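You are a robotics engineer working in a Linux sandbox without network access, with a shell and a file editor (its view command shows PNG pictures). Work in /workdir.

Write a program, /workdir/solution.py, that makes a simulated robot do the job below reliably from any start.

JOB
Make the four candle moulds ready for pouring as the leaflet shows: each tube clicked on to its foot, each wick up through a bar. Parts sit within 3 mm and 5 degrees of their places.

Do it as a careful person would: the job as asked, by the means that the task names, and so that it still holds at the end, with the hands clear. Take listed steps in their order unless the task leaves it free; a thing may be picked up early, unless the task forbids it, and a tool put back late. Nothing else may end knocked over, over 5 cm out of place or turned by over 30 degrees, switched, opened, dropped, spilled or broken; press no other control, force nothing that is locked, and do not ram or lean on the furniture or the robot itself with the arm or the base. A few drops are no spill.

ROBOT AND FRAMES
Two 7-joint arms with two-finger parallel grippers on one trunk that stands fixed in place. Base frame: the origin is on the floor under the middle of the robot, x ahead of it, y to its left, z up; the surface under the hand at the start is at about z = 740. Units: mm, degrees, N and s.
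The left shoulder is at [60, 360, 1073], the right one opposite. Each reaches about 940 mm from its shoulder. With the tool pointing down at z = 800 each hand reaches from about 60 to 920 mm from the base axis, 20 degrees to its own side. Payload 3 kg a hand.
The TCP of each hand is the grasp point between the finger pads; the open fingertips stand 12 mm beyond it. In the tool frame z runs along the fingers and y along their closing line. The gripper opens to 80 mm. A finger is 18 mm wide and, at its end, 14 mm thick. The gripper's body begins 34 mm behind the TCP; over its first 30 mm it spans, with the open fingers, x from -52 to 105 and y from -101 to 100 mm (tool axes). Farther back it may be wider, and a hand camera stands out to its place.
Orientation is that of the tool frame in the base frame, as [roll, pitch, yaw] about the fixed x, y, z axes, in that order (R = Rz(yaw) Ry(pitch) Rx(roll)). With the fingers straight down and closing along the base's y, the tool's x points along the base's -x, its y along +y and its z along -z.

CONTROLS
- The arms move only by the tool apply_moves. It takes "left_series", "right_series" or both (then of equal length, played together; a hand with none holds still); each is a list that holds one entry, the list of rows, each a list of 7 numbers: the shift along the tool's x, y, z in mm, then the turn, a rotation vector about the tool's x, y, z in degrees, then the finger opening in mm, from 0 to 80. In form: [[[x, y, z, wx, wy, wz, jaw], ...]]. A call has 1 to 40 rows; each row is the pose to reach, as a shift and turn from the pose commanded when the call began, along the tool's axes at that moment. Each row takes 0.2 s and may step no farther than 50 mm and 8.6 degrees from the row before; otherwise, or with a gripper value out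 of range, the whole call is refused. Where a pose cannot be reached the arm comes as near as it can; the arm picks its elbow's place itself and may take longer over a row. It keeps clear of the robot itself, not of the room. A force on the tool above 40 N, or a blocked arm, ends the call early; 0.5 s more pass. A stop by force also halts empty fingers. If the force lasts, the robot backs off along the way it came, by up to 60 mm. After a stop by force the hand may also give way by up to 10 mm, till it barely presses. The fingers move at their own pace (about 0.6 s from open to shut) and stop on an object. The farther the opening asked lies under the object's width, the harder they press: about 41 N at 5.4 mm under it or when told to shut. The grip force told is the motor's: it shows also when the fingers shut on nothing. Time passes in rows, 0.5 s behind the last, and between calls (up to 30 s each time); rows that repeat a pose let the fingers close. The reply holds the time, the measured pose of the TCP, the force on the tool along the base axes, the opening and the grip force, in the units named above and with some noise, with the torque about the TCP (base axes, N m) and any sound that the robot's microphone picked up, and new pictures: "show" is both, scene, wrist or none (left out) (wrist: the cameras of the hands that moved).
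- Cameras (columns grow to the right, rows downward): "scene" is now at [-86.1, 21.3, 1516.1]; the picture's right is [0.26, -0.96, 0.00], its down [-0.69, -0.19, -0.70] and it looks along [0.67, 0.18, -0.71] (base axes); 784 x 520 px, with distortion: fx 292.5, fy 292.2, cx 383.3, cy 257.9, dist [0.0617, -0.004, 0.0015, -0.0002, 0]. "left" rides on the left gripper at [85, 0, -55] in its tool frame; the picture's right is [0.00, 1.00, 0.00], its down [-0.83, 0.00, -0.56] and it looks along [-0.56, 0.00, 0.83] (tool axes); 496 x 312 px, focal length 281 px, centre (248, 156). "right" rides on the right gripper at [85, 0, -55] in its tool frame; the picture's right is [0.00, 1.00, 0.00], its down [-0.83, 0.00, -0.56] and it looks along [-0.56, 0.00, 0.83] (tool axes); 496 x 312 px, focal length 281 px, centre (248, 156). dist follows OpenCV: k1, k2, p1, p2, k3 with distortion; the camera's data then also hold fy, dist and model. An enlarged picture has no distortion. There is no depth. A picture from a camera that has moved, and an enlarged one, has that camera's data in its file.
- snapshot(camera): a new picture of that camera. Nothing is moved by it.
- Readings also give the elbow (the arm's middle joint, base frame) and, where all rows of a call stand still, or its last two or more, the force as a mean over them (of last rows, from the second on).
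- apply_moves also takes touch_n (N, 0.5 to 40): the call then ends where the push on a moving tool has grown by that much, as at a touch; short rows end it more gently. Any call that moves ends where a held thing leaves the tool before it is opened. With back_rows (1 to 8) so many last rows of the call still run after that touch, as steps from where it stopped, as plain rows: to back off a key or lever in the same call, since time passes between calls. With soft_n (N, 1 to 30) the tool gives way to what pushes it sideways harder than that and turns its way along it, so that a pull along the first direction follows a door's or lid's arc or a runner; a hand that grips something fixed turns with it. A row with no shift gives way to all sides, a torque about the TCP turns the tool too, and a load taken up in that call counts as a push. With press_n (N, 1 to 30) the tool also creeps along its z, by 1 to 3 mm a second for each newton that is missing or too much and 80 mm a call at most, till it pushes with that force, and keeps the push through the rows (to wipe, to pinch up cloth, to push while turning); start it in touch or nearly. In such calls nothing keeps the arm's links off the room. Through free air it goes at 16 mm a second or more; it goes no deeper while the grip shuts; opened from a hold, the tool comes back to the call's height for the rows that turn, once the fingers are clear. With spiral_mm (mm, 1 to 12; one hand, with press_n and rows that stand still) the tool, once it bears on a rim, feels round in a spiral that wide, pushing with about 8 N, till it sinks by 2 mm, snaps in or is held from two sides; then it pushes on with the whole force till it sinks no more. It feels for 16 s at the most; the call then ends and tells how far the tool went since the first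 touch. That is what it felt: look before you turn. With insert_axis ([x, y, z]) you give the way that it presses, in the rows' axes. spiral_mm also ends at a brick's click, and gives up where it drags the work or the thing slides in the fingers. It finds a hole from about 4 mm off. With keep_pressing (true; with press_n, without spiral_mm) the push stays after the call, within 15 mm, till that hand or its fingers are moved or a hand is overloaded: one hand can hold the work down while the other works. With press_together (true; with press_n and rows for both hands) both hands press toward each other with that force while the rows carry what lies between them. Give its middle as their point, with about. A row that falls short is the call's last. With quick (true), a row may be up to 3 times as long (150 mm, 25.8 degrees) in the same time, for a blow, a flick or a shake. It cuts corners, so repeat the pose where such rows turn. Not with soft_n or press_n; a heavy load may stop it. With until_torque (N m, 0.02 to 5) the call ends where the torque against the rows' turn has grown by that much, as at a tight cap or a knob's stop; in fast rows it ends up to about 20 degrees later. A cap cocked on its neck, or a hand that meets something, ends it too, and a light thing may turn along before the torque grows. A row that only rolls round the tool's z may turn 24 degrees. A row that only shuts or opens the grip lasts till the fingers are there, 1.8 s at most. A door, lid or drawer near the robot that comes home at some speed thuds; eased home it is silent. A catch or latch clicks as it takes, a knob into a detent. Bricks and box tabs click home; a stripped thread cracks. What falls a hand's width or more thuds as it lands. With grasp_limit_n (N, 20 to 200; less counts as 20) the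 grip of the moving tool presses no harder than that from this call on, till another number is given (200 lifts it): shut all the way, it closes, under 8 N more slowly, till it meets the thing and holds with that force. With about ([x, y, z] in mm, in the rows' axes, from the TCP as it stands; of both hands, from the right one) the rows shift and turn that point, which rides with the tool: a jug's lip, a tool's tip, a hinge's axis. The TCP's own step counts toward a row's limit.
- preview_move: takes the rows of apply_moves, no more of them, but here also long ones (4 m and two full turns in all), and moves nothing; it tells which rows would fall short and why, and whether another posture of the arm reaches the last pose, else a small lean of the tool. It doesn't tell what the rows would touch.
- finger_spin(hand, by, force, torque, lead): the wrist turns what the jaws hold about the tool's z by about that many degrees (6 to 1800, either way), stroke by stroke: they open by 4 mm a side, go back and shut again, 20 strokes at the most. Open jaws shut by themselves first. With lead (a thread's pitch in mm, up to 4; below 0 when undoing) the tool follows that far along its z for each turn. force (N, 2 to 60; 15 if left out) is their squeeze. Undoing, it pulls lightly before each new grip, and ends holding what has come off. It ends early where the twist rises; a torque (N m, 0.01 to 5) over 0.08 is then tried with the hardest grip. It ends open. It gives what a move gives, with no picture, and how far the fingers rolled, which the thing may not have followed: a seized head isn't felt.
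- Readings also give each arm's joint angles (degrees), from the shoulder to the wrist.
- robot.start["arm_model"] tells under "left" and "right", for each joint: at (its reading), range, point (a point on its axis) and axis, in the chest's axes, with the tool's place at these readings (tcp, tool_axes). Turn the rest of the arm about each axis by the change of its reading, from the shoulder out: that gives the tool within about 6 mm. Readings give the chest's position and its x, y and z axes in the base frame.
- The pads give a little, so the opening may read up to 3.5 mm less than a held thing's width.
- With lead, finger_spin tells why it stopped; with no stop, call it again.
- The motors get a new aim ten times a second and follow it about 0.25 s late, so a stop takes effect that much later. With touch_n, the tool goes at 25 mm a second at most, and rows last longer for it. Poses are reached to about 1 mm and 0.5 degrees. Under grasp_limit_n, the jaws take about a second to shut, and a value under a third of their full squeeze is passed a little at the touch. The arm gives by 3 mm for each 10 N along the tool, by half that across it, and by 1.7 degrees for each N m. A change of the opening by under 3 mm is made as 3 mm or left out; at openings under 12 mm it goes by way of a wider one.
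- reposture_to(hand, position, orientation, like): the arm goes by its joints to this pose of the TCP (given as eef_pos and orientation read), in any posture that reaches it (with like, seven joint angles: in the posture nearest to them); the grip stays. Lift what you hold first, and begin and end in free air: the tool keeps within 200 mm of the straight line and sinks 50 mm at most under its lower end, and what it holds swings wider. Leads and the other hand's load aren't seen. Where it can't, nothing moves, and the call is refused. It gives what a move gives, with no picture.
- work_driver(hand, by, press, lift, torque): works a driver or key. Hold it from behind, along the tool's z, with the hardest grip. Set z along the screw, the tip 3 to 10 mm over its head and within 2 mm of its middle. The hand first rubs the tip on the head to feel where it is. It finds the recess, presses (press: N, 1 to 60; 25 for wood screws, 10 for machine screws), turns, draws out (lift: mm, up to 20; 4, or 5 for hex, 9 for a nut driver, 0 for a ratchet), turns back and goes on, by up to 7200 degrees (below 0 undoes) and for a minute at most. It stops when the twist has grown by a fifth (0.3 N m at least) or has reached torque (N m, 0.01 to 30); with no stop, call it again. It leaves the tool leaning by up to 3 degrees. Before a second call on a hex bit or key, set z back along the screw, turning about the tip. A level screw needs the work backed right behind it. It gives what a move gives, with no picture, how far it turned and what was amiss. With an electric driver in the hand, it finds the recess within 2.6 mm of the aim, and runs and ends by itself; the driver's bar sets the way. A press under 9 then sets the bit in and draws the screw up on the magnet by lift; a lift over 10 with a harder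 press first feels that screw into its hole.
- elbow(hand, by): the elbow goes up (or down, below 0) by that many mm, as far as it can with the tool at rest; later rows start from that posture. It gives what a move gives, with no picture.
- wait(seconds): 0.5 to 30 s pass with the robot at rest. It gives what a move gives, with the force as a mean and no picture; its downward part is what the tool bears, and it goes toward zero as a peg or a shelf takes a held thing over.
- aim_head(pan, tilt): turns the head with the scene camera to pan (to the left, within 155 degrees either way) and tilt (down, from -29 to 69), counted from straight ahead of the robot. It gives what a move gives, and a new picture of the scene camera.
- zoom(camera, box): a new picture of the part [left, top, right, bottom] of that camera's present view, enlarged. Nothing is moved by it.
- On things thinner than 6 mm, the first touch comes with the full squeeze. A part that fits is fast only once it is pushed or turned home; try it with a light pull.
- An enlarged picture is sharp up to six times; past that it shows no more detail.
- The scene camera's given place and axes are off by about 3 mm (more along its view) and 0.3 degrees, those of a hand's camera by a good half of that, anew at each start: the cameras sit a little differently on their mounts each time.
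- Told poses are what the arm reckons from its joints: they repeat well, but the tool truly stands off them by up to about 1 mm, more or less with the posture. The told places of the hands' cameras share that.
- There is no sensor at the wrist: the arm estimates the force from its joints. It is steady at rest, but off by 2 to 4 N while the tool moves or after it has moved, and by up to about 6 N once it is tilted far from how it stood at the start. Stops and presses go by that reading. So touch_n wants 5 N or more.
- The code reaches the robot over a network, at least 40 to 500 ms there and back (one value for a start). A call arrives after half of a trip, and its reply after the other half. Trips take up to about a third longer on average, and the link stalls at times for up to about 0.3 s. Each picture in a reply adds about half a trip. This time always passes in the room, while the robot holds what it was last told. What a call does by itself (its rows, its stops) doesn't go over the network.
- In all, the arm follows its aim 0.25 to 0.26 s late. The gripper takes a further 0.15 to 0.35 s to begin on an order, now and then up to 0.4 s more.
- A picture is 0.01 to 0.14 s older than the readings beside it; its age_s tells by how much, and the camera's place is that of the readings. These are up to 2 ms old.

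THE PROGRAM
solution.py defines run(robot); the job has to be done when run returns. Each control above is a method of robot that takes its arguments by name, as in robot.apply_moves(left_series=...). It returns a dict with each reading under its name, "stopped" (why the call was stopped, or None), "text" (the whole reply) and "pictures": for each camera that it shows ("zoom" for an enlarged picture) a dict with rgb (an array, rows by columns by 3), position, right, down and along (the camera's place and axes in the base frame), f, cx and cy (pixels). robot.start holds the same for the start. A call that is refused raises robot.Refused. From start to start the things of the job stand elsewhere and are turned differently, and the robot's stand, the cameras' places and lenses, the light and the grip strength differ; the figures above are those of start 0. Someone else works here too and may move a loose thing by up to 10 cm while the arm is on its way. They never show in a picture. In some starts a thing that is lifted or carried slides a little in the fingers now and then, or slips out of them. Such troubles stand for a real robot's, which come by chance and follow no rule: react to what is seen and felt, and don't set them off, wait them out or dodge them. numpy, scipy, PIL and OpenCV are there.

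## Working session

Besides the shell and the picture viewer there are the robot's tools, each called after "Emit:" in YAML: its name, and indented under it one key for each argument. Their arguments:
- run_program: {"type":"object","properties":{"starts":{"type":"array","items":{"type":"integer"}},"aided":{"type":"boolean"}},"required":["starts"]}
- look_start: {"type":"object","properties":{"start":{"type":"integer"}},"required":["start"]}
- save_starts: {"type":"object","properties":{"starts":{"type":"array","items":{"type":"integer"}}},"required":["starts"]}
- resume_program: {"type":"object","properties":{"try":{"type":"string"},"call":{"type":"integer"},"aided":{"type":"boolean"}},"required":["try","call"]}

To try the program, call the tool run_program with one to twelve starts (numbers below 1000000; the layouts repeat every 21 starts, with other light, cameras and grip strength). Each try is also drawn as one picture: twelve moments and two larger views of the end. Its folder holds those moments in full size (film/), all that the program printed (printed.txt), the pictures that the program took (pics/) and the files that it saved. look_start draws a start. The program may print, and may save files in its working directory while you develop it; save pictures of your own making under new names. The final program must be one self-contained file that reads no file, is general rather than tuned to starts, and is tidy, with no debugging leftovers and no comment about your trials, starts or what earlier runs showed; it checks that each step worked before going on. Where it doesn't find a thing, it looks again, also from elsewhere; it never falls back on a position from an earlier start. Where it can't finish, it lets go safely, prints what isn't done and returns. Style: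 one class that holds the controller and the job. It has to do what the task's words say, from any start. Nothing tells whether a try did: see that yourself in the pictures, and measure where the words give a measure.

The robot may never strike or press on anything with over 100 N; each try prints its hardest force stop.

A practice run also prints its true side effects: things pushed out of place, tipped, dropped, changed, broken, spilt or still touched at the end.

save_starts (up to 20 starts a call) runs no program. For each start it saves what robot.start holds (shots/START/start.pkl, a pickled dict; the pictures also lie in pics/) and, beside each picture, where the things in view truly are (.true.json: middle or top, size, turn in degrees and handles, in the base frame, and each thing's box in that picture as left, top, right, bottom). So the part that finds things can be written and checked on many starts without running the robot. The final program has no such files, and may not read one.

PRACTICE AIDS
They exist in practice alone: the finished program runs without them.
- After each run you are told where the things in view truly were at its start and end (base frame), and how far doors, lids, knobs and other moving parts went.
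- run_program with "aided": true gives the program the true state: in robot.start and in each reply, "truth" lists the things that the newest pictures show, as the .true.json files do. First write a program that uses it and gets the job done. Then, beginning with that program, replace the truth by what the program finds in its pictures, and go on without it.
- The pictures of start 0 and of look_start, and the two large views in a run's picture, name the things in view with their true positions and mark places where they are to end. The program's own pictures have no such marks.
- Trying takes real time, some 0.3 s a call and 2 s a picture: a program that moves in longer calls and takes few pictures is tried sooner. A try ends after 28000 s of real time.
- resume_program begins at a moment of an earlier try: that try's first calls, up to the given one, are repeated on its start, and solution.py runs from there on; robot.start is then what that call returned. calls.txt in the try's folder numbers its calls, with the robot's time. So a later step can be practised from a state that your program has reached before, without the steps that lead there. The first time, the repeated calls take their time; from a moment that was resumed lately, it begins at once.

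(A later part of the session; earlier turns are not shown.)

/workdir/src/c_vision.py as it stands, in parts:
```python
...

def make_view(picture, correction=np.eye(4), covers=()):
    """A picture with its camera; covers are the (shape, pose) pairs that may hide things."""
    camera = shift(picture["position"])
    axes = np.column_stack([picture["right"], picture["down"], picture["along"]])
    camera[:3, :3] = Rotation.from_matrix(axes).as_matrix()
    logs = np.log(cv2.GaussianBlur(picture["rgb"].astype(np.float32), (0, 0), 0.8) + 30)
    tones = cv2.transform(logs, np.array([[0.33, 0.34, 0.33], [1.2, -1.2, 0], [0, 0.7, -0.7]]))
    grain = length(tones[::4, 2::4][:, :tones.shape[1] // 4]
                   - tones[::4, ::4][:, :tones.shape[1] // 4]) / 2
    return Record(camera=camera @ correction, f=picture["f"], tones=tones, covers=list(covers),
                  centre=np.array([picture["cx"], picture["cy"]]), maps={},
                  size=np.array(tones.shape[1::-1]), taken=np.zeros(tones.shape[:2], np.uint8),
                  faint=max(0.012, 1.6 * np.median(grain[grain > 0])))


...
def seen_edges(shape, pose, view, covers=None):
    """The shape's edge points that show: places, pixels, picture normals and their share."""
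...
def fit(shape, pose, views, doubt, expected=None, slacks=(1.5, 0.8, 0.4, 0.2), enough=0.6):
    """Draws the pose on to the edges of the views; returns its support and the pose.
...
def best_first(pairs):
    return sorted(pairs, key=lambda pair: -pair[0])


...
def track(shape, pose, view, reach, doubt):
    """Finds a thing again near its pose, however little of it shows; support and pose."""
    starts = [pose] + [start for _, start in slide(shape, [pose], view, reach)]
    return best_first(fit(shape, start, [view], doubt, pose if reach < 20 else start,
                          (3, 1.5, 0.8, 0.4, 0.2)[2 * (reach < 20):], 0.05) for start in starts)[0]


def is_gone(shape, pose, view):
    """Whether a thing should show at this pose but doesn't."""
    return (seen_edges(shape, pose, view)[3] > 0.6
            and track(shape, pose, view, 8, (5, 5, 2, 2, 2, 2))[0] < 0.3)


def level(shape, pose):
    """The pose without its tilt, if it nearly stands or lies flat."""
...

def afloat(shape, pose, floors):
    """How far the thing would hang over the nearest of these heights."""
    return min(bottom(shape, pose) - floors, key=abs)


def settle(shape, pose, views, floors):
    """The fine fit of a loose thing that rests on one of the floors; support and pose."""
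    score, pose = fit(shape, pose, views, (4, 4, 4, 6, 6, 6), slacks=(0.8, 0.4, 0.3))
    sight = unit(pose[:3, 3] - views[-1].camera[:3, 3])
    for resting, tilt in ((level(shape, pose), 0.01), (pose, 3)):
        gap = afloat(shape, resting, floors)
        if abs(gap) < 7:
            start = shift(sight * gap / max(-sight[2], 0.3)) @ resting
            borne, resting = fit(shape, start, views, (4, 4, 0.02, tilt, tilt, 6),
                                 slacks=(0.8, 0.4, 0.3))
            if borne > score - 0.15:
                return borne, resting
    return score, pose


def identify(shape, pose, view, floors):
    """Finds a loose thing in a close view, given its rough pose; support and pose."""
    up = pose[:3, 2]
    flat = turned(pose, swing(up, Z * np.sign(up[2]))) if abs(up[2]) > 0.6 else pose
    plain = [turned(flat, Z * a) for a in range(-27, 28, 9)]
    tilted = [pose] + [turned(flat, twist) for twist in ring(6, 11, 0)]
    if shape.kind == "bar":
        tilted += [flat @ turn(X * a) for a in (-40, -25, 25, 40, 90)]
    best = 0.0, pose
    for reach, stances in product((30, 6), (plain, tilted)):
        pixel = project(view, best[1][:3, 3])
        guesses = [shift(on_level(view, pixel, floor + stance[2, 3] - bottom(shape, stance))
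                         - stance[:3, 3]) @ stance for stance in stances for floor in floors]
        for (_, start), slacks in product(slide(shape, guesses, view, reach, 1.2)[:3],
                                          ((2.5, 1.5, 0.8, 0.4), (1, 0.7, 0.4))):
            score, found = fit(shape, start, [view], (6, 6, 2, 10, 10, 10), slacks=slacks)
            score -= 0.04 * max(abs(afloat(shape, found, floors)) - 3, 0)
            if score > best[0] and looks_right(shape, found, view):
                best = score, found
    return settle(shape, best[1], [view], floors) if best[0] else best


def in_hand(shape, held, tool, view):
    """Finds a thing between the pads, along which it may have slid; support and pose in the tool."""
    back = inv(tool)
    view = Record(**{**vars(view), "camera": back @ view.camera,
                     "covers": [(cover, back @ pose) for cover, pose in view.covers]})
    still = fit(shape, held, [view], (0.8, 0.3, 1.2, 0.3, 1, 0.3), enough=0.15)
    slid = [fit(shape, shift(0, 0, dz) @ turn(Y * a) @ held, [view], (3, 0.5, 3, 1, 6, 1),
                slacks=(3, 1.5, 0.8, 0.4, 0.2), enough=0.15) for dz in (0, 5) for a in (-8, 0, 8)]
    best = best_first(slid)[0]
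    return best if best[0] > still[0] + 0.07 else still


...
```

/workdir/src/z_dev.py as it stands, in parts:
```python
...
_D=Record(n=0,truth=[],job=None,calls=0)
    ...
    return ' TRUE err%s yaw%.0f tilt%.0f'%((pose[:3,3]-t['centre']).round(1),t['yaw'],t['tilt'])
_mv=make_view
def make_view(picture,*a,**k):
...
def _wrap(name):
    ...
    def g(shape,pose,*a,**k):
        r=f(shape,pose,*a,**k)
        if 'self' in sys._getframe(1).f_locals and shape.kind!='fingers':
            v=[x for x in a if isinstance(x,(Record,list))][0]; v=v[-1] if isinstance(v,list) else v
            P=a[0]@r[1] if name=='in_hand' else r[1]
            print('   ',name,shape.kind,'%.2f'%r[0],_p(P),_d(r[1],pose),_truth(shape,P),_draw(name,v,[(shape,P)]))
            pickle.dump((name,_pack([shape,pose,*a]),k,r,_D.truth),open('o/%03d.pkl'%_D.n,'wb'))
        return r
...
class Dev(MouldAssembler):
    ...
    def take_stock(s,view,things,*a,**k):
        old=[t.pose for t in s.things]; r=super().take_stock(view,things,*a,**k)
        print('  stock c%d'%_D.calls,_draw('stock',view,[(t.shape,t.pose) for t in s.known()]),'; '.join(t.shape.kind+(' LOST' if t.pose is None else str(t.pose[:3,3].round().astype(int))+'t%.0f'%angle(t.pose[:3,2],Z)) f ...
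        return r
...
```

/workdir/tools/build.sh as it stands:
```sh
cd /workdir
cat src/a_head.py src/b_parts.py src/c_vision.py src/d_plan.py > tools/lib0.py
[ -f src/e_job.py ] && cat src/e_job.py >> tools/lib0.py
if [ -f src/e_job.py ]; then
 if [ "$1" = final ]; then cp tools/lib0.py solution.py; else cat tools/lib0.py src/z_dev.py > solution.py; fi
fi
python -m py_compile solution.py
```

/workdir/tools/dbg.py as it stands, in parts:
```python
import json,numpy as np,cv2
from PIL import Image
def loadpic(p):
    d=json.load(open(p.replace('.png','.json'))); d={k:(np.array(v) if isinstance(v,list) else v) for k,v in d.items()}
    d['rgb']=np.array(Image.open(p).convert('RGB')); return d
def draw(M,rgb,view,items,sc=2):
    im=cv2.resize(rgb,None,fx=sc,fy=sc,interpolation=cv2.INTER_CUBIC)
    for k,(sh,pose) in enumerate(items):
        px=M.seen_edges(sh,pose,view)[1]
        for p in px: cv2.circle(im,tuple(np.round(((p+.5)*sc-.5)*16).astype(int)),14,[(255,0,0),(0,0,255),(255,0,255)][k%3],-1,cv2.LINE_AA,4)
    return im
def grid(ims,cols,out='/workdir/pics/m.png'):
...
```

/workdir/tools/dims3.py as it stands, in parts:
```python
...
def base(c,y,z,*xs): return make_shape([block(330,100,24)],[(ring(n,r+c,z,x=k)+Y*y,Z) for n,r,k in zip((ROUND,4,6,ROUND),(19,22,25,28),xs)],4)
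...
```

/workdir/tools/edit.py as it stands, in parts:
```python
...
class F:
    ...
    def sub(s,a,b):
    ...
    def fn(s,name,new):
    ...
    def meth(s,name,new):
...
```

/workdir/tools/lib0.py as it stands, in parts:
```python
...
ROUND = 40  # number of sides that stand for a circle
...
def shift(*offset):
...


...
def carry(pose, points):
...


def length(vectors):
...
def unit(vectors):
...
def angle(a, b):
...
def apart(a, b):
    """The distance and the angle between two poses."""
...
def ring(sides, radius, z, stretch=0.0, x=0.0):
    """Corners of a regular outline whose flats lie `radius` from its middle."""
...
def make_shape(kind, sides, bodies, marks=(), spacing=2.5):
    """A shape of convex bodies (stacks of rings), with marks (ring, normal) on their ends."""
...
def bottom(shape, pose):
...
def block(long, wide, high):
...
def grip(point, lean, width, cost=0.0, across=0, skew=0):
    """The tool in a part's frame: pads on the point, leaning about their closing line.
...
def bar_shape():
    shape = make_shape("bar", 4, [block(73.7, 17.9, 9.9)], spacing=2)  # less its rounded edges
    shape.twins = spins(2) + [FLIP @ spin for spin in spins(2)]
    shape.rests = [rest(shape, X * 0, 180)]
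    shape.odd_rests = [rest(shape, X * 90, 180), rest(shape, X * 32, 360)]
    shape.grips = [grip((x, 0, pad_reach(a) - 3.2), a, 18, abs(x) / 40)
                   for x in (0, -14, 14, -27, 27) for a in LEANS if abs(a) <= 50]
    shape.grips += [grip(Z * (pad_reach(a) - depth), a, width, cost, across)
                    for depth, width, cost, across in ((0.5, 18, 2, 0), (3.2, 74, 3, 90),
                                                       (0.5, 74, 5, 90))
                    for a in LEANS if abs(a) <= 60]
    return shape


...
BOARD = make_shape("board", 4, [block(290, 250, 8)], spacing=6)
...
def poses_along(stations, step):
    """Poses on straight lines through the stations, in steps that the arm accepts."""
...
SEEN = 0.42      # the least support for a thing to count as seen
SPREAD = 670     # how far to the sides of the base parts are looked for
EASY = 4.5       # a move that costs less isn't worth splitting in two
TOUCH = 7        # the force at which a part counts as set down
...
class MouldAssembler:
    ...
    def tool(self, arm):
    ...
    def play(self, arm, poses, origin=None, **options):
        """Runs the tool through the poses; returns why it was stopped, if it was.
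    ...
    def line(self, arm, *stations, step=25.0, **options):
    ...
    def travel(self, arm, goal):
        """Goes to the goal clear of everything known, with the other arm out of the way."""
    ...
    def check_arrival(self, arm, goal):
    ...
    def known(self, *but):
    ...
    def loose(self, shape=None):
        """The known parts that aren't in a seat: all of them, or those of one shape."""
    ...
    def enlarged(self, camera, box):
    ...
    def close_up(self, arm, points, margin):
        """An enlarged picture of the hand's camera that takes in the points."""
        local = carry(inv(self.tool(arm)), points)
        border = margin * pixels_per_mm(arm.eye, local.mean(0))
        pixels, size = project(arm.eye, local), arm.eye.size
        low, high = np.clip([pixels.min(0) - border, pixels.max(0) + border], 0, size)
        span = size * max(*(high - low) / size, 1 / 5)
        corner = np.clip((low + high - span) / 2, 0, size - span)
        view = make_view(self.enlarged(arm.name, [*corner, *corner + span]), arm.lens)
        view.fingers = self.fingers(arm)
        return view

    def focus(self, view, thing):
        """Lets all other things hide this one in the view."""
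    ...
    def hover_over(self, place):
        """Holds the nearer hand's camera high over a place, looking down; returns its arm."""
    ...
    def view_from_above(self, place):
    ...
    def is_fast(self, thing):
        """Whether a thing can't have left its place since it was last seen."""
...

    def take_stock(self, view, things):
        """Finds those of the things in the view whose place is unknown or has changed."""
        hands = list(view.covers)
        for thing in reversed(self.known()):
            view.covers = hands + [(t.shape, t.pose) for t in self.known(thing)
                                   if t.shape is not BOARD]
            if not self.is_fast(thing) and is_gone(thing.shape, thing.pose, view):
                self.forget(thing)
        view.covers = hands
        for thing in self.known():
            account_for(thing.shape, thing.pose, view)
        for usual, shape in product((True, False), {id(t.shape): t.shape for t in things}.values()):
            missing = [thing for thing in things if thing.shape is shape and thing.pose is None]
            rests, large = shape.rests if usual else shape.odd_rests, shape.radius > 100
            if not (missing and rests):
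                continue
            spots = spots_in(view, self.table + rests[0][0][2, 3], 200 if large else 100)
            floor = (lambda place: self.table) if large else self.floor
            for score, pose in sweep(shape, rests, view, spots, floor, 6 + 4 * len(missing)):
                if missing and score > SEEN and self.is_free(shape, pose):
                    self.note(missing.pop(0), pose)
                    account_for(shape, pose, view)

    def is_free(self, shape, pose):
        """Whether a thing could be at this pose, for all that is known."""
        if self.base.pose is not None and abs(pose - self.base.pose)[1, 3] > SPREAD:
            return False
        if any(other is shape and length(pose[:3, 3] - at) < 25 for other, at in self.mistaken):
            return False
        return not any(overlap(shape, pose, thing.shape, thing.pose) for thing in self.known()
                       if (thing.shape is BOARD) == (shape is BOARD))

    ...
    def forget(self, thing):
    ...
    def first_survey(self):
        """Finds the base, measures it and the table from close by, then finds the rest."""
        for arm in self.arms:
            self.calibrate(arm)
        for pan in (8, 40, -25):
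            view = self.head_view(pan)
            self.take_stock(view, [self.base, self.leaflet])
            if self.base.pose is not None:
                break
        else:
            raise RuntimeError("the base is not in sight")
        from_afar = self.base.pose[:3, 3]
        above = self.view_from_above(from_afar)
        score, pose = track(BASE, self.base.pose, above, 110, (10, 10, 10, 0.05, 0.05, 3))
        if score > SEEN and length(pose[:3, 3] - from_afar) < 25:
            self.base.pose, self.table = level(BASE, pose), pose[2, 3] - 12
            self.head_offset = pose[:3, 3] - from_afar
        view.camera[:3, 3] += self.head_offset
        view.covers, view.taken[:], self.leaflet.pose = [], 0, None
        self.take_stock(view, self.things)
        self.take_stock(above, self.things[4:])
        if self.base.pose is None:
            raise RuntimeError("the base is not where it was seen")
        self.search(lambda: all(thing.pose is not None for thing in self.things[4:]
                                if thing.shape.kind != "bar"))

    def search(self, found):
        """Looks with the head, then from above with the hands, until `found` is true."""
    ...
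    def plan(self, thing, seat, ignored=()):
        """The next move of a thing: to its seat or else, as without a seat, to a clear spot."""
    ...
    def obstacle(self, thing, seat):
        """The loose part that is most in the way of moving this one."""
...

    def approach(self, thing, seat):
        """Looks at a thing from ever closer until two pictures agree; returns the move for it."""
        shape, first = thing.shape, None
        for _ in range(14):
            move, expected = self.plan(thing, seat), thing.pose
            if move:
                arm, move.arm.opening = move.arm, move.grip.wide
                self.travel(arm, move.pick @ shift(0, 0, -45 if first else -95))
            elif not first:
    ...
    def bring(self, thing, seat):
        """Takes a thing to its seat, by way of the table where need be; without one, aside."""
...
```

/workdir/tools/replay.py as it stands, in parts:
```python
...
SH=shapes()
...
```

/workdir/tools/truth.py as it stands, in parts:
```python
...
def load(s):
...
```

```bash
cd /workdir/tools && cat > t2.py <<'E'
import acc2
from acc2 import *
import replay
F=[f for f in sorted(glob.glob('/workdir/runs/01[456]*/o/*.pkl')) if (lambda d:d[0]=='identify' and SH[d[1][0]['shape']].kind=='bar')(pickle.load(open(f,'rb')))]
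F=[f for i,f in enumerate(F) if '014_start9' not in f or i%6==0]
def rr(L,W,z): return ring(4,W/2,z,(L-W)/2)
def cham(c,L=74,W=18): return [rr(L-2*c,W-2*c,-5),rr(L,W,c-5),rr(L,W,5-c),rr(L-2*c,W-2*c,5)]
hole=lambda r,z:[(ring(ROUND,r,s*z),s*Z) for s in (1,-1)]
V={'now':([block(73.7,17.9,9.9)],[]),'17.5':([block(73.5,17.5,9.9)],[]),'17.2':([block(73.2,17.2,9.9)],[]),'ch.5':([cham(.5)],[]),'ch.8':([cham(.8)],[]),
 'barrel':([[rr(73.2,17.2,-5),rr(74,18,0),rr(73.2,17.2,5)]],[]),'17.5h':([block(73.5,17.5,9.9)],hole(2,1.5))}
for k,(b,m) in V.items():
    sh=make_shape('bar',4,b,m,spacing=2)
    if k=='barrel': sh.edges[abs(sh.edges[:,2])<1e-6,12]=1
    replay.SH[-2].edges=sh.edges
    with Pool(2) as p: R=[x for x in p.map(job,F,5) if x]
    A=[x for x in R if x[1]=='bar']; B=[x for x in A if x[4] is not None]
    print(k,len(A),'id %.2f/%.2f'%(np.median([x[2] for x in A]),min(x[2] for x in A)),np.sqrt(np.mean([x[3]**2 for x in A],0)),'settle %.2f/%.2f'%(np.median([x[4] for x in B]),min(x[4] for x in B)),np.sqrt(np.mean([x[5]**2 for x in B],0)),[x[0].strip() for x in B if abs(x[5][:3]).max()>2.5])
E
python t2.py
```

```text
now 73 id 0.74/0.48 [1.19 1.35 2.44 2.09] settle 0.71/0.43 [1.12 0.85 2.38 2.64] ['014s18#120', '016s16#138', '016s5#110', '016s5#149']
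17.5 73 id 0.80/0.63 [0.82 0.78 1.26 2.  ] settle 0.75/0.50 [0.89 0.73 1.29 2.45] ['014s18#107', '015s5#143', '016s5#110']
17.2 73 id 0.77/0.66 [1.08 1.42 2.68 2.61] settle 0.71/0.41 [0.99 1.03 2.5  2.91] ['014s18#107', '014s18#111', '015s5#143', '015s9#126', '016s0#135', '016s15#133', '016s5#041', '016s5#160']
ch.5 73 id 0.68/0.50 [0.81 0.7  1.22 1.43] settle 0.64/0.43 [0.87 0.8  1.24 1.58] ['014s18#107', '015s5#143', '016s16#138', '016s5#163']
ch.8 73 id 0.57/0.38 [1.07 0.99 1.64 2.58] settle 0.57/0.30 [0.92 0.95 1.65 3.51] ['014s18#107', '015s5#143', '016s0#135', '016s15#133', '016s16#138', '016s5#110', '016s5#163']
barrel 73 id 0.77/0.65 [0.94 0.95 1.99 2.47] settle 0.72/0.45 [0.93 0.95 1.65 3.73] ['014s18#107', '014s18#111', '015s5#143', '016s15#133', '016s16#138', '016s5#110']
17.5h 73 id 0.80/0.57 [0.79 0.68 0.71 0.81] settle 0.74/0.50 [0.87 0.84 0.66 0.59] ['016s16#138']
```

```bash
cd /workdir/tools && python - <<'E'
t=open('t2.py').read()
a=t.index("V={"); b=t.index("for k,(b,m)")
t=t[:a]+"V={str(x):([block(x[0],x[1],9.9)],hole(*x[2:])) for x in [(73.5,17.5,2,.8),(73.5,17.5,2,2.2),(73.5,17.5,2,3),(73.5,17.5,1.85,1.5),(73.5,17.5,2.15,1.5),(73.6,17.65,2,1.5),(73.7,17.8,2,1.5)]}\n"+t[b:]
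open('t2.py','w').write(t)
E
python t2.py
```

```text
(73.5, 17.5, 2, 0.8) 73 id 0.77/0.46 [0.94 1.03 1.53 0.92] settle 0.68/0.43 [0.86 0.79 0.71 0.72] ['014s18#107', '016s16#138', '016s5#163']
(73.5, 17.5, 2, 2.2) 73 id 0.79/0.56 [0.82 0.76 0.93 1.34] settle 0.73/0.50 [0.9  0.89 0.86 1.31] ['016s16#138', '016s5#163']
(73.5, 17.5, 2, 3) 73 id 0.68/0.55 [1.51 1.8  2.01 1.9 ] settle 0.63/0.47 [1.07 1.21 1.25 1.41] ['014s18#103', '015s5#129', '016s16#138', '016s5#163']
(73.5, 17.5, 1.85, 1.5) 73 id 0.73/0.60 [0.77 0.79 1.03 1.29] settle 0.68/0.47 [0.81 0.72 0.87 1.5 ] ['016s5#163']
(73.5, 17.5, 2.15, 1.5) 73 id 0.85/0.54 [0.79 0.7  0.67 0.72] settle 0.77/0.48 [0.88 0.85 0.66 0.55] ['016s16#138']
(73.6, 17.65, 2, 1.5) 73 id 0.80/0.55 [0.78 0.71 0.65 0.68] settle 0.75/0.48 [0.85 0.75 0.58 0.68] []
(73.7, 17.8, 2, 1.5) 73 id 0.78/0.50 [0.83 1.44 1.13 0.49] settle 0.73/0.48 [0.84 0.74 0.55 0.61] []
```

```bash
cd /workdir && W=150 tools/sec 16 'tube of the hex' | sed -n '6,22p'
```

```text
 c321 l 10 T12} at [685.9 -47.6 815] d[-0.2 0 0.2] r[-0.2 0.1 -0.2] F [3.0 -0.9 0.7] gap 60.8 
 c322 l 2 at [685.8 -47.6 815.1] d[-0.1 0 0.1] r[0 0 0] F [2.8 -0.8 0.3] gap 48.0 
 in_hand tube 0.77 [399.4 -79.7 799.3] t0.4 y-120.2 d[-0.4 -0.2 1.1] r[0.2 0.2 0.1] E[-0.6 0.3 0.3] y180 t0 #090
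 c329 l 12 T7} at [400.1 -79.9 807.2] d[0.4 -0.6 6.8] r[0 0 0.3] F [3.4 -0.7 2.0] gap 48.0 part z775.8 TOUCH 
 height -0.1
 c330 l 2 at [400 -79.8 807.2] d[-0.1 0.1 0] r[0.1 -0.1 -0.1] F [3.2 -0.7 1.8] gap 54.8 
 plan right cost4.1 direct w56 pick [402 -80 806 38 1 4] place [717 143 840 38 -16 -109] 0.8s
 identify tube 0.90 [400.8 -79.6 771.7] t0.0 y-120.0 d[0.4 1.1 -4.2] r[0 0 -0.3] E[0.8 0.4 -4.3] y-180 t0 #091
 plan right cost4.1 direct w56 pick [402 -79 806 38 1 5] place [717 143 840 38 -16 -109] 0.8s
 settle tube 0.90 [400.9 -79.5 771.6] t0.0 y-120.1 d[0 0 -4.2] r[0 0 0] E[0.9 0.5 -4.4] y-180 t0 #092
 plan right cost4.1 direct w56 pick [402 -79 806 38 1 5] place [717 143 840 38 -16 -109] 0.8s
 settle tube 0.88 [400.8 -79.7 771.5] t0.0 y-120.1 d[0 -0.2 -4.4] r[0 0 0] E[0.8 0.3 -4.5] y-180 t0 #093
 plan right cost4.1 direct w56 pick [402 -79 806 38 1 5] place [717 143 840 38 -16 -109] 0.8s
 settle tube 0.80 [401 -79.6 771.9] t0.0 y-120.1 d[0.2 0 -4] r[0 0 0] E[1 0.4 -4.1] y-180 t0 #094
 c345 r 9 T12} at [402.2 -78.6 802.1] d[-0.4 0.1 -0.2] r[-0.1 -0.1 0] F [1.4 1.6 0.0] gap 67.6 
 c346 r 2 at [402.9 -78.4 802] d[0.7 0.2 -0.1] r[0 0.3 0] F [2.4 1.3 -0.6] gap 55.2 
 in_hand tube 0.87 [717.3 143.2 943.9] t0.3 y30.2 d[-0.9 -0.1 -0.3] r[0 -0.2 0] E[-1.7 0.2 -4.1] y-30 t0 #095
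```

```bash
cd /workdir/tools && python - <<'E'
from edit import F
with F('b_parts') as f:
    f.sub('''    shape = make_shape("bar", 4, [block(73.7, 17.9, 9.9)], spacing=2)  # less its rounded edges
''','''    hole = [(ring(ROUND, 2.15, 1.6 * side), side * Z) for side in (1, -1)]
    shape = make_shape("bar", 4, [block(73.6, 17.65, 9.9)], hole, spacing=2)
''')
with F('c_vision') as f:
    f.fn('settle','''
def settle(shape, pose, views, floors):
    """The fine fit of a loose thing, set on one of the floors if it can be; support and pose."""
    slacks = 0.8, 0.4, 0.3
    score, pose = fit(shape, pose, views, (4, 4, 4, 6, 6, 6), slacks=slacks)
    sight = unit(pose[:3, 3] - views[-1].camera[:3, 3])
    for stance, tilt in ((level(shape, pose), 0.01), (pose, 3)):
        fits = best_first(fit(shape, shift(sight * gap / max(-sight[2], 0.3)) @ stance, views,
                              (4, 4, 0.02, tilt, tilt, 6), slacks=slacks)
                          for gap in bottom(shape, stance) - floors if abs(gap) < 7)
        if fits and fits[0][0] > min(score - 0.15, 0.55):
            return fits[0]
    return score, pose
''')
    f.sub('''def afloat(shape, pose, floors):
    """How far the thing would hang over the nearest of these heights."""
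    return min(bottom(shape, pose) - floors, key=abs)


''','')
    f.sub('abs(afloat(shape, found, floors))','min(abs(bottom(shape, found) - floors))')
    f.sub('(0.8, 0.3, 1.2, 0.3, 1, 0.3), enough','(0.25, 0.25, 0.25, 0.3, 0.7, 0.3), enough')
with F('e_job') as f:
    f.meth('approach','''
    def floors(self, thing):
        """The heights that the lowest point of a thing may have."""
        standing = thing.shape.kind == "wick" and thing.pose[2, 2] > 0.9
        heights = [self.table, self.table + (11 if standing else 8)]  # wicks stand in a rack
        return np.array(heights + [height for height in [bottom(thing.shape, thing.pose)]
                                   if height > heights[1] + 4])

    def approach(self, thing, seat):
        """Looks at a thing from ever closer until two pictures agree; returns the move for it."""
        shape, first = thing.shape, None
        for _ in range(12):
            move, expected = self.plan(thing, seat), thing.pose
            if move:
                arm, move.arm.opening = move.arm, move.grip.wide
                self.travel(arm, move.pick @ shift(0, 0, -45 if first else -95))
            elif not first:
                arm = self.hover_over(expected[:3, 3])
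            elif seat:
                first = self.bring(self.obstacle(thing, seat), None)
                continue
            else:
                raise RuntimeError("no grip reaches a part that is in the way")
            view = self.close_up(arm, carry(expected, shape.corners), 8 if first else 22)
            self.focus(view, thing)
            if first:
                pose = settle(shape, expected, [first, view], self.floors(thing))[1]
                score, pose = fit(shape, pose, [view], (1, 1, 0.02, 0.02, 0.02, 1),
                                  slacks=(0.6, 0.3))
                if score > SURE:
                    move.goal = move.place @ inv(move.pick) @ expected
                    thing.pose, move.pick = pose, pose @ inv(expected) @ move.pick
                    if max(apart(pose, expected)) < 3:
                        return move
                    continue
            score, thing.pose = identify(shape, expected, view, self.floors(thing))
            first = view if score > SURE and not first else None
            if score <= SURE:
                self.forget(thing)
                self.mistaken.append((shape, expected))
                self.take_stock(self.view_from_above(expected[:3, 3]), [thing])
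                if thing.pose is None:
                    break
        self.forget(thing)
        raise RuntimeError("it is not where it was seen")
''')
    f.sub('''SPREAD = 670 ''','''SURE = 0.5       # and for it to be gripped
DEPTH = 440      # how far in front of the base parts are looked for
SPREAD = 670 ''')
    f.sub('''        if self.base.pose is not None and abs(pose - self.base.pose)[1, 3] > SPREAD:
            return False
        if any(other is shape and length(pose[:3, 3] - at) < 25 for other, at in self.mistaken):
            return False
''','''        if self.base.pose is not None:
            ahead, aside, _ = (pose - self.base.pose)[:3, 3]
            if ahead < -DEPTH or abs(aside) > SPREAD:
                return False
        if sum(other is shape and apart(pose, at)[0] < 25 for other, at in self.mistaken) > 1:
            return False
''')
E
bash build.sh; python acc2.py '01[456]*'; cat surv.py
```

```text
foot 49 id 0.84/0.25 [0.63 0.61 1.18 8.3 ] settle 0.81/0.60 [0.55 0.55 0.55 0.17] 0.3s
wick 40 id 0.72/0.66 [1.21 0.85 2.46 0.  ] settle 0.71/0.62 [0.53 0.52 0.48 0.  ] 0.3s
tube 54 id 0.77/0.56 [0.74 0.59 0.48 0.  ] settle 0.71/0.55 [0.68 0.5  0.47 0.15] 0.2s
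bar 177 id 0.85/0.53 [0.52 0.65 0.7  0.35] settle 0.78/0.47 [0.84 0.81 0.59 0.57] 0.2s
  014s18#107  bar 0.84 [ 0.5 -1.4  1.9  2.6] 0.50 [ 0.3 -1.3  0.9  1.5]
  014s18#109  bar 0.81 [-1.  -0.9  0.9  1. ] 0.53 [ 0.1 -1.1  0.9  1.3]
  014s18#129  bar 0.53 [-1.8 -0.2 -0.2  0. ] 0.47 [-1.5 -0.4 -0.2  0. ]
  014s9#131  bar 0.77 [ 0.4  2.  -0.7  0. ] 0.59 [ 0.4  2.2 -0.7  0. ]
  015s0#038  wick 0.70 [  5.6   2.9 -11.1   0. ] 0.68 [-0.2 -0.  -0.1  0. ]
  015s7#005  foot 0.25 [-1.6 -1.3  7.3 58.1] None None
  016s5#060  wick 0.69 [  3.8   3.3 -10.5   0. ] 0.73 [1.2 0.9 0.5 0. ]
  016s5#163  bar 0.77 [ 2.2 -0.4 -1.5  0. ] 0.73 [ 2.3 -0.2 -1.5  0. ]
false [('016s5#234', 'bar?', 0.44), ('016s5#244', 'bar?', 0.57), ('016s5#253', 'bar?', 0.45), ('016s5#256', 'bar?', 0.49), ('016s5#257', 'bar?', 0.49)]
import sys; sys.path.insert(0,'/workdir/tools')
import lib0 as M, pickle,time
from lib0 import *
from dbg import *
from truth import load
SH=[('base',BASE,1,'mould base'),('leaf',LEAFLET,1,''),('board',BOARD,2,'')]+[(n[:2]+'T',tube_shape(s,r-1,h),1,n+' mould tube') for n,(s,r,x,h) in MOULDS.items()]+[(n[:2]+'F',foot_shape(s,r),1,n+' mould foot') for n,(s,r,x,h) in MOULDS.items()]+[('wick',wick_shape(),4,'tabbed wick'),('bar',bar_shape(),4,'wick bar')]
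ims=[]
for s in map(int,sys.argv[1:]):
    m=stitch(pickle.load(open(f'/workdir/runs/006_start{s}/survey.pkl','rb'))['tiles']); v=make_view(m); T=load(s)
    items=[]; out=[]
    for nm,sh,cnt,tn in SH:
        t0=time.time(); big=sh.radius>100
        lv=740
        floor=lambda p:740+8*any((abs(carry(inv(q),p)[:2])<(145,125)).all() for b,q in items if b is BOARD and not big)
        sp=spots_in(v,lv+sh.rests[0][0][2,3],200 if big else 100)
        c=sweep(sh,sh.rests,v,sp,floor,6+4*cnt)
        if not big: c=best_first(c+[(a-.15,b) for a,b in sweep(sh,sh.odd_rests,v,sp,floor,6)])
        acc=[];o=''
        for sc,po in c:
            if any(overlap(sh,po,*i) for i in items if i[0] is not BOARD or sh is BOARD if not(sh is BOARD and i[0] is not BOARD)): continue
            if len(acc)==cnt: o+=' |%.2f'%sc; break
            if nm=='base':
                t=[t for t in T if t['name']==tn][0]; v.camera[:3,3]+=t['centre']-po[:3,3]; po[:3,3]=t['centre']
                o+=' yaw%.0f'%((np.degrees(np.arctan2(po[1,0],po[0,0]))-t['yaw']+180)%360-180)
            acc.append(po); items.append((sh,po))
            e=[length(po[:3,3]-t['centre']) for t in T if t['name']==tn]
            o+=' %.2f'%sc+('(%.0f)'%min(e) if e else '')
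        for p in acc: account_for(sh,p,v)
        out.append(nm+o+(' %.1fs'%(time.time()-t0) if len(sys.argv)<4 else ''))
    print(s,'; '.join(out))
    u,w=project(v,np.array([700,130,740])).astype(int); v.covers=[]
    ims.append(draw(M,m['rgb'],v,items,1)[w-230:w+280,u-750:u+750])
grid(ims[:3],1)
```

```bash
cd /workdir/tools && python - <<'E'
from edit import F
with F('e_job') as f:
    f.sub("SURE = 0.5       # and for it to be gripped\n",""); f.t=f.t.replace('SURE','SEEN')
    f.meth('go','''
    def go(self, arm, *stations, step=25.0):
        """A move along straight lines that has to arrive."""
        stopped = self.line(arm, *stations, step=step)
        if not stopped and apart(self.tool(arm), stations[-1])[0] > 2:  # it began while pressing
            self.line(arm, stations[-1], step=step)
        self.check_arrival(arm, stations[-1])
''')
    f.sub('''        self.line(arm, tool, step=4, touch_n=12)
''','''        near = tool @ shift(0, 0, -6)
        self.play(arm, poses_along([above, near], 4) + poses_along([near, tool], 1.5) + [tool],
                  touch_n=12)
''')
    f.sub('''        if not self.line(arm, shift(-14 * Z) @ move.pick, step=1.5, touch_n=TOUCH):
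            raise RuntimeError("the fingertip does not meet it")
        start = self.tool(arm)
''','''        self.line(arm, shift(-14 * Z) @ move.pick, step=1.5, touch_n=TOUCH)
        start = self.tool(arm)
        if apart(start, move.pick)[0] > 12:
            raise RuntimeError("the fingertip does not meet it")
''')
E
bash build.sh; echo 0 2 3 5 7 10 12 17 18 19 20 | xargs -P2 -n6 python surv.py | sed 's/ base.*wick/ wick/'
```

```text
12 wick 0.66(4) 0.63(4) 0.62(4) 0.57(4) |0.41; bar 0.85(1) 0.64(4) 0.59(2) 0.54(11) |0.41
17 wick 0.72(3) 0.70(2) 0.69(3) 0.67(3) |0.54; bar 0.78(3) 0.71(3) 0.63(2) 0.58(13) |0.40
18 wick 0.70(5) 0.67(4) 0.64(5) 0.60(5) |0.55; bar 0.86(1) 0.81(1) 0.62(6) 0.44(11) |0.39
19 wick 0.63(4) 0.62(4) 0.61(4) 0.55(4) |0.41; bar 0.68(1) 0.64(2) 0.47(15) 0.41(12) |0.33
20 wick 0.68(4) 0.63(5) 0.60(5) 0.58(74) |0.56; bar 0.84(2) 0.76(2) 0.54(2) 0.49(2) |0.38
0 wick 0.67(4) 0.64(2) 0.60(3) 0.60(4) |0.36; bar 0.78(0) 0.71(1) 0.67(1) 0.47(8) |0.34
2 wick 0.71(3) 0.67(2) 0.64(3) 0.63(2) |0.59; bar 0.85(4) 0.80(1) 0.71(1) 0.40(134) |0.30
3 wick 0.71(5) 0.69(4) 0.67(7) 0.60(4) |0.43; bar 0.78(5) 0.69(2) 0.66(4) 0.38(886) |0.38
5 wick 0.71(3) 0.68(5) 0.66(3) 0.60(4) |0.55; bar 0.73(1) 0.62(8) 0.45(9) 0.38(1003) |0.36
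7 wick 0.66(4) 0.64(3) 0.63(2) 0.57(4) |0.41; bar 0.76(1) 0.71(1) 0.71(1) 0.69(1) |0.39
10 wick 0.69(4) 0.68(4) 0.65(6) 0.61(4) |0.60; bar 0.82(1) 0.73(1) 0.66(2) 0.42(1) |0.38
```

```bash
cd /workdir/tools && python - <<'E'
from edit import F
with F('c_vision') as f:
    f.fn('is_gone','')
    f.sub('''def make_view(picture, correction=np.eye(4), covers=()):
    """A picture with its camera; covers are the (shape, pose) pairs that may hide things."""''','''def make_view(picture, correction=np.eye(4), fingers=()):
    """A picture with its camera; its covers are the (shape, pose) pairs that may hide things."""''')
    f.sub('''tones=tones, covers=list(covers),
                  centre=np.array([picture["cx"], picture["cy"]]), maps={},''','''tones=tones, maps={},
                  centre=np.array([picture["cx"], picture["cy"]]),
                  fingers=list(fingers), covers=list(fingers),''')
with F('e_job') as f:
    f.sub('''        view = make_view(self.enlarged(arm.name, [*corner, *corner + span]), arm.lens)
        view.fingers = self.fingers(arm)
        return view
''','''        picture = self.enlarged(arm.name, [*corner, *corner + span])
        return make_view(picture, arm.lens, self.fingers(arm))
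''')
    f.sub('''    def take_stock(self, view, things):''','''    def verify(self, thing, view):
        """Corrects a thing's pose by a view in which it should show, or else forgets it."""
        shape, pose = thing.shape, thing.pose
        if self.is_fast(thing) or seen_edges(shape, pose, self.focus(view, thing))[3] < 0.6:
            return
        if view.fingers and not thing.seat and thing is not self.base:
            score, thing.pose = identify(shape, pose, view, self.floors(thing))
            gone = score < SEEN
        else:
            gone = track(shape, pose, view, 8, (5, 5, 2, 2, 2, 2))[0] < 0.3
        if gone:
            self.forget(thing)

    def take_stock(self, view, things):''')
    f.sub('''        hands = list(view.covers)
        for thing in reversed(self.known()):
            view.covers = hands + [(t.shape, t.pose) for t in self.known(thing)
                                   if t.shape is not BOARD]
            if not self.is_fast(thing) and is_gone(thing.shape, thing.pose, view):
                self.forget(thing)
        view.covers = hands
''','''        for thing in reversed(self.known()):
            self.verify(thing, view)
        view.covers = list(view.fingers)
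''')
    f.sub('''        self.search(lambda: all(thing.pose is not None for thing in self.things[4:]
                                if thing.shape.kind != "bar"))
''','''        for end in carry(self.base.pose, [350 * X, -350 * X]):
            self.take_stock(self.view_from_above(end), self.things[4:])
        self.search(lambda: len(self.loose()) == len(self.seats))
''')
with F('z_dev') as f:
    f.sub("if 'self' in sys._getframe(1).f_locals and shape.kind!='fingers':","if 'self' in sys._getframe(1).f_locals and shape.kind!='fingers' and sys._getframe(1).f_code.co_name!='verify':")
    f.sub("""+'t%.0f'%angle(t.pose[:3,2],Z)) for t,o in zip(s.things,old) if t.pose is not o))""","""+'t%.0f'%angle(t.pose[:3,2],Z)+_e(t)) for t,o in zip(s.things,old) if t.pose is not o and (o is None or t.pose is None or apart(o,t.pose)[0]>7 or _e(t))))""")
    f.sub("_mv=make_view","""def _e(t):
    c=[length(x['centre']-t.pose[:3,3]) for x in _D.truth if x['name'].split()[-1]==t.shape.kind]
    return '(E%.0f)'%min(c) if c and min(c)>3.5 and t is not _D.job.things[4] else ''
_mv=make_view""")
E
bash build.sh; ./mk 9
```

```text
9 The:r38/38(5)w56 Tsq:r30/30(4) Tsl:R10/10(4),l10/10 38s
```

Emit:
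run_program:
  starts: [20,3,13,1]
  aided: true

```text
start 20: the program ran to its end; ended at 951 s after 587 calls; force stops 0; side effects: none; picture: runs/017_start20/film.png
truly, at the start (base frame, mm): mould base middle [672.0, 173.0, 752.0], turned 37.0 degrees; slim mould foot middle [677.0, 553.0, 761.0], turned 60.0 degrees; tabbed wick middle [614.0, 566.0, 806.0], turned -75.0 degrees; wick bar middle [623.0, -283.0, 753.0], turned -1.0 degrees; square mould foot middle [861.0, 488.0, 761.0], turned 55.0 degrees; tabbed wick middle [628.0, 511.0, 806.0], turned -75.0 degrees; wick bar middle [644.0, -93.0, 753.0], turned 125.0 degrees; hexagon mould foot middle [754.0, 431.0, 761.0], turned 109.0 degrees; tabbed wick middle [642.0, 457.0, 806.0], turned -75.0 degrees; wick bar middle [602.0, -217.0, 753.0], turned 47.0 degrees; wide mould foot middle [768.0, 621.0, 761.0], turned 120.0 degrees; tabbed wick middle [656.0, 403.0, 806.0], turned -75.0 degrees; wick bar middle [841.0, -235.0, 753.0], turned -89.0 degrees; slim mould tube middle [930.0, -244.0, 758.0], turned -111.0 degrees; square mould tube middle [803.0, -75.0, 789.0], turned -78.0 degrees; hexagon mould tube middle [711.0, -47.0, 784.0], turned 32.0 degrees
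truly, at the end (base frame, mm): mould base middle [672.0, 173.0, 752.0], turned 37.0 degrees; slim mould foot middle [571.0, 102.0, 769.0], turned 27.0 degrees; tabbed wick middle [572.0, 101.0, 833.0], turned -119.0 degrees; wick bar middle [635.0, 151.0, 861.0], turned 37.0 degrees; square mould foot middle [635.0, 151.0, 769.0], turned 127.0 degrees; tabbed wick middle [635.0, 151.0, 833.0], turned -111.0 degrees; wick bar middle [767.0, 252.0, 841.0], turned -142.0 degrees; hexagon mould foot middle [700.0, 201.0, 769.0], turned 97.0 degrees; tabbed wick middle [699.0, 202.0, 833.0], turned -96.0 degrees; wick bar middle [699.0, 202.0, 851.0], turned -142.0 degrees; wide mould foot middle [767.0, 252.0, 769.0], turned 87.0 degrees; tabbed wick middle [766.0, 251.0, 833.0], turned -93.0 degrees; wick bar middle [573.0, 101.0, 875.0], turned -143.0 degrees; slim mould tube middle [571.0, 102.0, 822.0], turned -79.0 degrees; square mould tube middle [635.0, 151.0, 815.0], turned -53.0 degrees; hexagon mould tube middle [700.0, 201.0, 810.0], turned 158.0 degrees

start 3: the program ran to its end; ended at 1020 s after 521 calls; force stops 0; side effects: none; picture: runs/017_start3/film.png
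truly, at the start (base frame, mm): mould base middle [715.0, 130.0, 752.0], turned -90.0 degrees; slim mould foot middle [696.0, 468.0, 761.0], turned 48.0 degrees; tabbed wick middle [631.0, 523.0, 806.0], turned -81.0 degrees; wick bar middle [643.0, -149.0, 753.0], turned -78.0 degrees; square mould foot middle [571.0, 432.0, 759.0], turned 93.0 degrees; tabbed wick middle [640.0, 467.0, 806.0], turned -81.0 degrees; wick bar middle [561.0, -101.0, 753.0], turned -177.0 degrees; hexagon mould foot middle [738.0, 367.0, 761.0], turned 109.0 degrees; tabbed wick middle [649.0, 412.0, 806.0], turned -81.0 degrees; wick bar middle [526.0, 240.0, 745.0], turned 154.0 degrees; wide mould foot middle [913.0, 600.0, 753.0], turned 102.0 degrees; tabbed wick middle [657.0, 357.0, 806.0], turned -81.0 degrees; wick bar middle [847.0, -256.0, 753.0], turned -119.0 degrees; slim mould tube middle [806.0, -19.0, 788.0], turned -98.0 degrees; square mould tube middle [794.0, -132.0, 789.0], turned -50.0 degrees; hexagon mould tube middle [710.0, -113.0, 784.0], turned -150.0 degrees
truly, at the end (base frame, mm): mould base middle [715.0, 130.0, 752.0], turned -90.0 degrees; slim mould foot middle [720.0, 254.0, 769.0], turned -162.0 degrees; tabbed wick middle [720.0, 254.0, 833.0], turned -115.0 degrees; wick bar middle [721.0, 8.0, 841.0], turned -90.0 degrees; square mould foot middle [720.0, 174.0, 769.0], turned 0.0 degrees; tabbed wick middle [721.0, 174.0, 833.0], turned -107.0 degrees; wick bar middle [720.0, 173.0, 861.0], turned 90.0 degrees; hexagon mould foot middle [720.0, 91.0, 769.0], turned 90.0 degrees; tabbed wick middle [720.0, 91.0, 833.0], turned -107.0 degrees; wick bar middle [720.0, 91.0, 851.0], turned 90.0 degrees; wide mould foot middle [721.0, 8.0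, 769.0], turned -109.0 degrees; tabbed wick middle [721.0, 8.0, 833.0], turned -105.0 degrees; wick bar middle [719.0, 254.0, 875.0], turned 90.0 degrees; slim mould tube middle [720.0, 254.0, 822.0], turned 33.0 degrees; square mould tube middle [720.0, 174.0, 815.0], turned -90.0 degrees; hexagon mould tube middle [720.0, 91.0, 810.0], turned -150.0 degrees

start 13: the program ran to its end; ended at 3871 s after 2479 calls; force stops 7, the hardest at 45 N; side effects: none; picture: runs/017_start13/film.png
truly, at the start (base frame, mm): mould base middle [715.0, 130.0, 752.0], turned -90.0 degrees; slim mould foot middle [715.0, 498.0, 761.0], turned -78.0 degrees; tabbed wick middle [617.0, 517.0, 806.0], turned -78.0 degrees; wick bar middle [746.0, -60.0, 753.0], turned -1.0 degrees; square mould foot middle [603.0, 239.0, 753.0], turned 180.0 degrees; tabbed wick middle [629.0, 462.0, 806.0], turned -78.0 degrees; wick bar middle [764.0, -322.0, 751.0], turned 139.0 degrees; hexagon mould foot middle [758.0, 349.0, 761.0], turned -173.0 degrees; tabbed wick middle [640.0, 407.0, 806.0], turned -78.0 degrees; wick bar middle [569.0, 114.0, 745.0], turned 153.0 degrees; wide mould foot middle [724.0, 576.0, 761.0], turned -106.0 degrees; tabbed wick middle [652.0, 352.0, 806.0], turned -78.0 degrees; wick bar middle [696.0, -410.0, 745.0], turned -167.0 degrees; slim mould tube middle [615.0, 1.0, 788.0], turned 44.0 degrees; square mould tube middle [798.0, -129.0, 789.0], turned -80.0 degrees; hexagon mould tube middle [709.0, -144.0, 784.0], turned -80.0 degrees
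truly, at the end (base frame, mm): mould base middle [715.0, 130.0, 752.0], turned -90.0 degrees; slim mould foot middle [720.0, 253.0, 769.0], turned -101.0 degrees; tabbed wick middle [721.0, 252.0, 833.0], turned -107.0 degrees; wick bar middle [746.0, -60.0, 753.0], turned -1.0 degrees; square mould foot middle [720.0, 173.0, 769.0], turned 90.0 degrees; tabbed wick middle [721.0, 173.0, 833.0], turned -107.0 degrees; wick bar middle [764.0, -322.0, 751.0], turned 139.0 degrees; hexagon mould foot middle [440.0, -320.0, 753.0], turned -15.0 degrees; tabbed wick middle [704.0, 121.0, 767.0], turned 38.0 degrees; wick bar middle [569.0, 114.0, 745.0], turned 153.0 degrees; wide mould foot middle [721.0, 7.0, 769.0], turned -164.0 degrees; tabbed wick middle [721.0, 8.0, 833.0], turned -115.0 degrees; wick bar middle [696.0, -410.0, 745.0], turned -167.0 degrees; slim mould tube middle [615.0, 1.0, 788.0], turned 44.0 degrees; square mould tube middle [400.0, 161.0, 781.0], turned -180.0 degrees; hexagon mould tube middle [400.0, -160.0, 776.0], turned -180.0 degrees

start 1: the program ran to its end; ended at 856 s after 544 calls; force stops 0; side effects: none; picture: runs/017_start1/film.png
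truly, at the start (base frame, mm): mould base middle [715.0, 180.0, 752.0], turned -90.0 degrees; slim mould foot middle [712.0, 538.0, 761.0], turned -55.0 degrees; tabbed wick middle [617.0, 567.0, 806.0], turned -78.0 degrees; wick bar middle [621.0, 109.0, 745.0], turned 120.0 degrees; square mould foot middle [826.0, 640.0, 761.0], turned 148.0 degrees; tabbed wick middle [629.0, 512.0, 806.0], turned -78.0 degrees; wick bar middle [713.0, -275.0, 751.0], turned -142.0 degrees; hexagon mould foot middle [801.0, 432.0, 761.0], turned -152.0 degrees; tabbed wick middle [640.0, 457.0, 806.0], turned -78.0 degrees; wick bar middle [540.0, 126.0, 745.0], turned -59.0 degrees; wide mould foot middle [537.0, 596.0, 759.0], turned 89.0 degrees; tabbed wick middle [652.0, 402.0, 806.0], turned -78.0 degrees; wick bar middle [526.0, -168.0, 745.0], turned -24.0 degrees; slim mould tube middle [870.0, -307.0, 758.0], turned -173.0 degrees; square mould tube middle [803.0, -75.0, 789.0], turned -78.0 degrees; hexagon mould tube middle [698.0, -81.0, 784.0], turned 107.0 degrees
truly, at the end (base frame, mm): mould base middle [715.0, 180.0, 752.0], turned -90.0 degrees; slim mould foot middle [719.0, 303.0, 769.0], turned -81.0 degrees; tabbed wick middle [719.0, 303.0, 833.0], turned -98.0 degrees; wick bar middle [720.0, 57.0, 841.0], turned -90.0 degrees; square mould foot middle [720.0, 223.0, 769.0], turned 0.0 degrees; tabbed wick middle [720.0, 223.0, 833.0], turned -103.0 degrees; wick bar middle [719.0, 303.0, 875.0], turned 90.0 degrees; hexagon mould foot middle [720.0, 142.0, 769.0], turned 90.0 degrees; tabbed wick middle [719.0, 141.0, 833.0], turned -111.0 degrees; wick bar middle [720.0, 141.0, 851.0], turned -90.0 degrees; wide mould foot middle [721.0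, 57.0, 769.0], turned 50.0 degrees; tabbed wick middle [720.0, 57.0, 833.0], turned -107.0 degrees; wick bar middle [720.0, 223.0, 861.0], turned -90.0 degrees; slim mould tube middle [719.0, 303.0, 822.0], turned -101.0 degrees; square mould tube middle [720.0, 223.0, 815.0], turned -90.0 degrees; hexagon mould tube middle [720.0, 142.0, 810.0], turned 30.0 degrees
```

```bash
cd /workdir; W=110 tools/sm 20 3 1; W=100 tools/sm 13 | head -24; tools/lg 20 | grep stock | head -6 | cut -c1-300 | tail -4
```

```text
#### 20
!!! c240 tube of the wide mould: it slipped out of the fingers
 inspect 1.6 mm 1.1 deg
 inspect 2.2 mm 1.0 deg
 inspect 1.7 mm 1.1 deg
 inspect 1.2 mm 1.8 deg
 inspect 2.6 mm 1.4 deg
 inspect 1.9 mm 1.4 deg
END t951 calls 587 cpu 74
#### 3
 inspect 1.3 mm 0.8 deg
END t1020 calls 521 cpu 76
#### 1
      3  REFUSED reposture_to it found no way there; nothing moved
END t856 calls 541 cpu 71
#### 13
!!! c63 foot of the hexagon mould: it slipped out of the fingers
!!! c268 tube of the wide mould: it does not go home
!!! c344 tube of the wide mould: it does not go home
!!! c422 tube of the wide mould: it does not go home
!!! c502 tube of the wide mould: its seat is not where it was
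!!! c540 tube of the wide mould: its seat is not where it was
!!! c579 tube of the wide mould: its seat is not where it was
!!! c618 tube of the wide mould: its seat is not where it was
!!! c657 tube of the wide mould: its seat is not where it was
!!! c696 tube of the hexagon mould: its seat is not where it was
!!! c739 tube of the hexagon mould: its seat is not where it was
!!! c781 tube of the hexagon mould: its seat is not where it was
!!! c824 tube of the hexagon mould: its seat is not where it was
!!! c867 tube of the hexagon mould: its seat is not where it was
!!! c910 tube of the hexagon mould: its seat is not where it was
!!! c953 tube of the hexagon mould: its seat is not where it was
!!! c996 tube of the hexagon mould: its seat is not where it was
      3  REFUSED reposture_to it found no way there; nothing moved
!!! c1039 tube of the square mould: its seat is not where it was
!!! c1085 tube of the square mould: its seat is not where it was
!!! c1127 foot of the slim mould: it or the base is nowhere to be seen
!!! c1189 foot of the wide mould: the right arm did not arrive (stopped in row 4 (right hand): the f
!!! c1210 foot of the wide mould: the right arm did not arrive (stopped in row 4 (right hand): the f
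 stock c21 #004 
 stock c27 #005 
 stock c35 #006 
 stock c281 #086 tube[399 -2 769]t0
```

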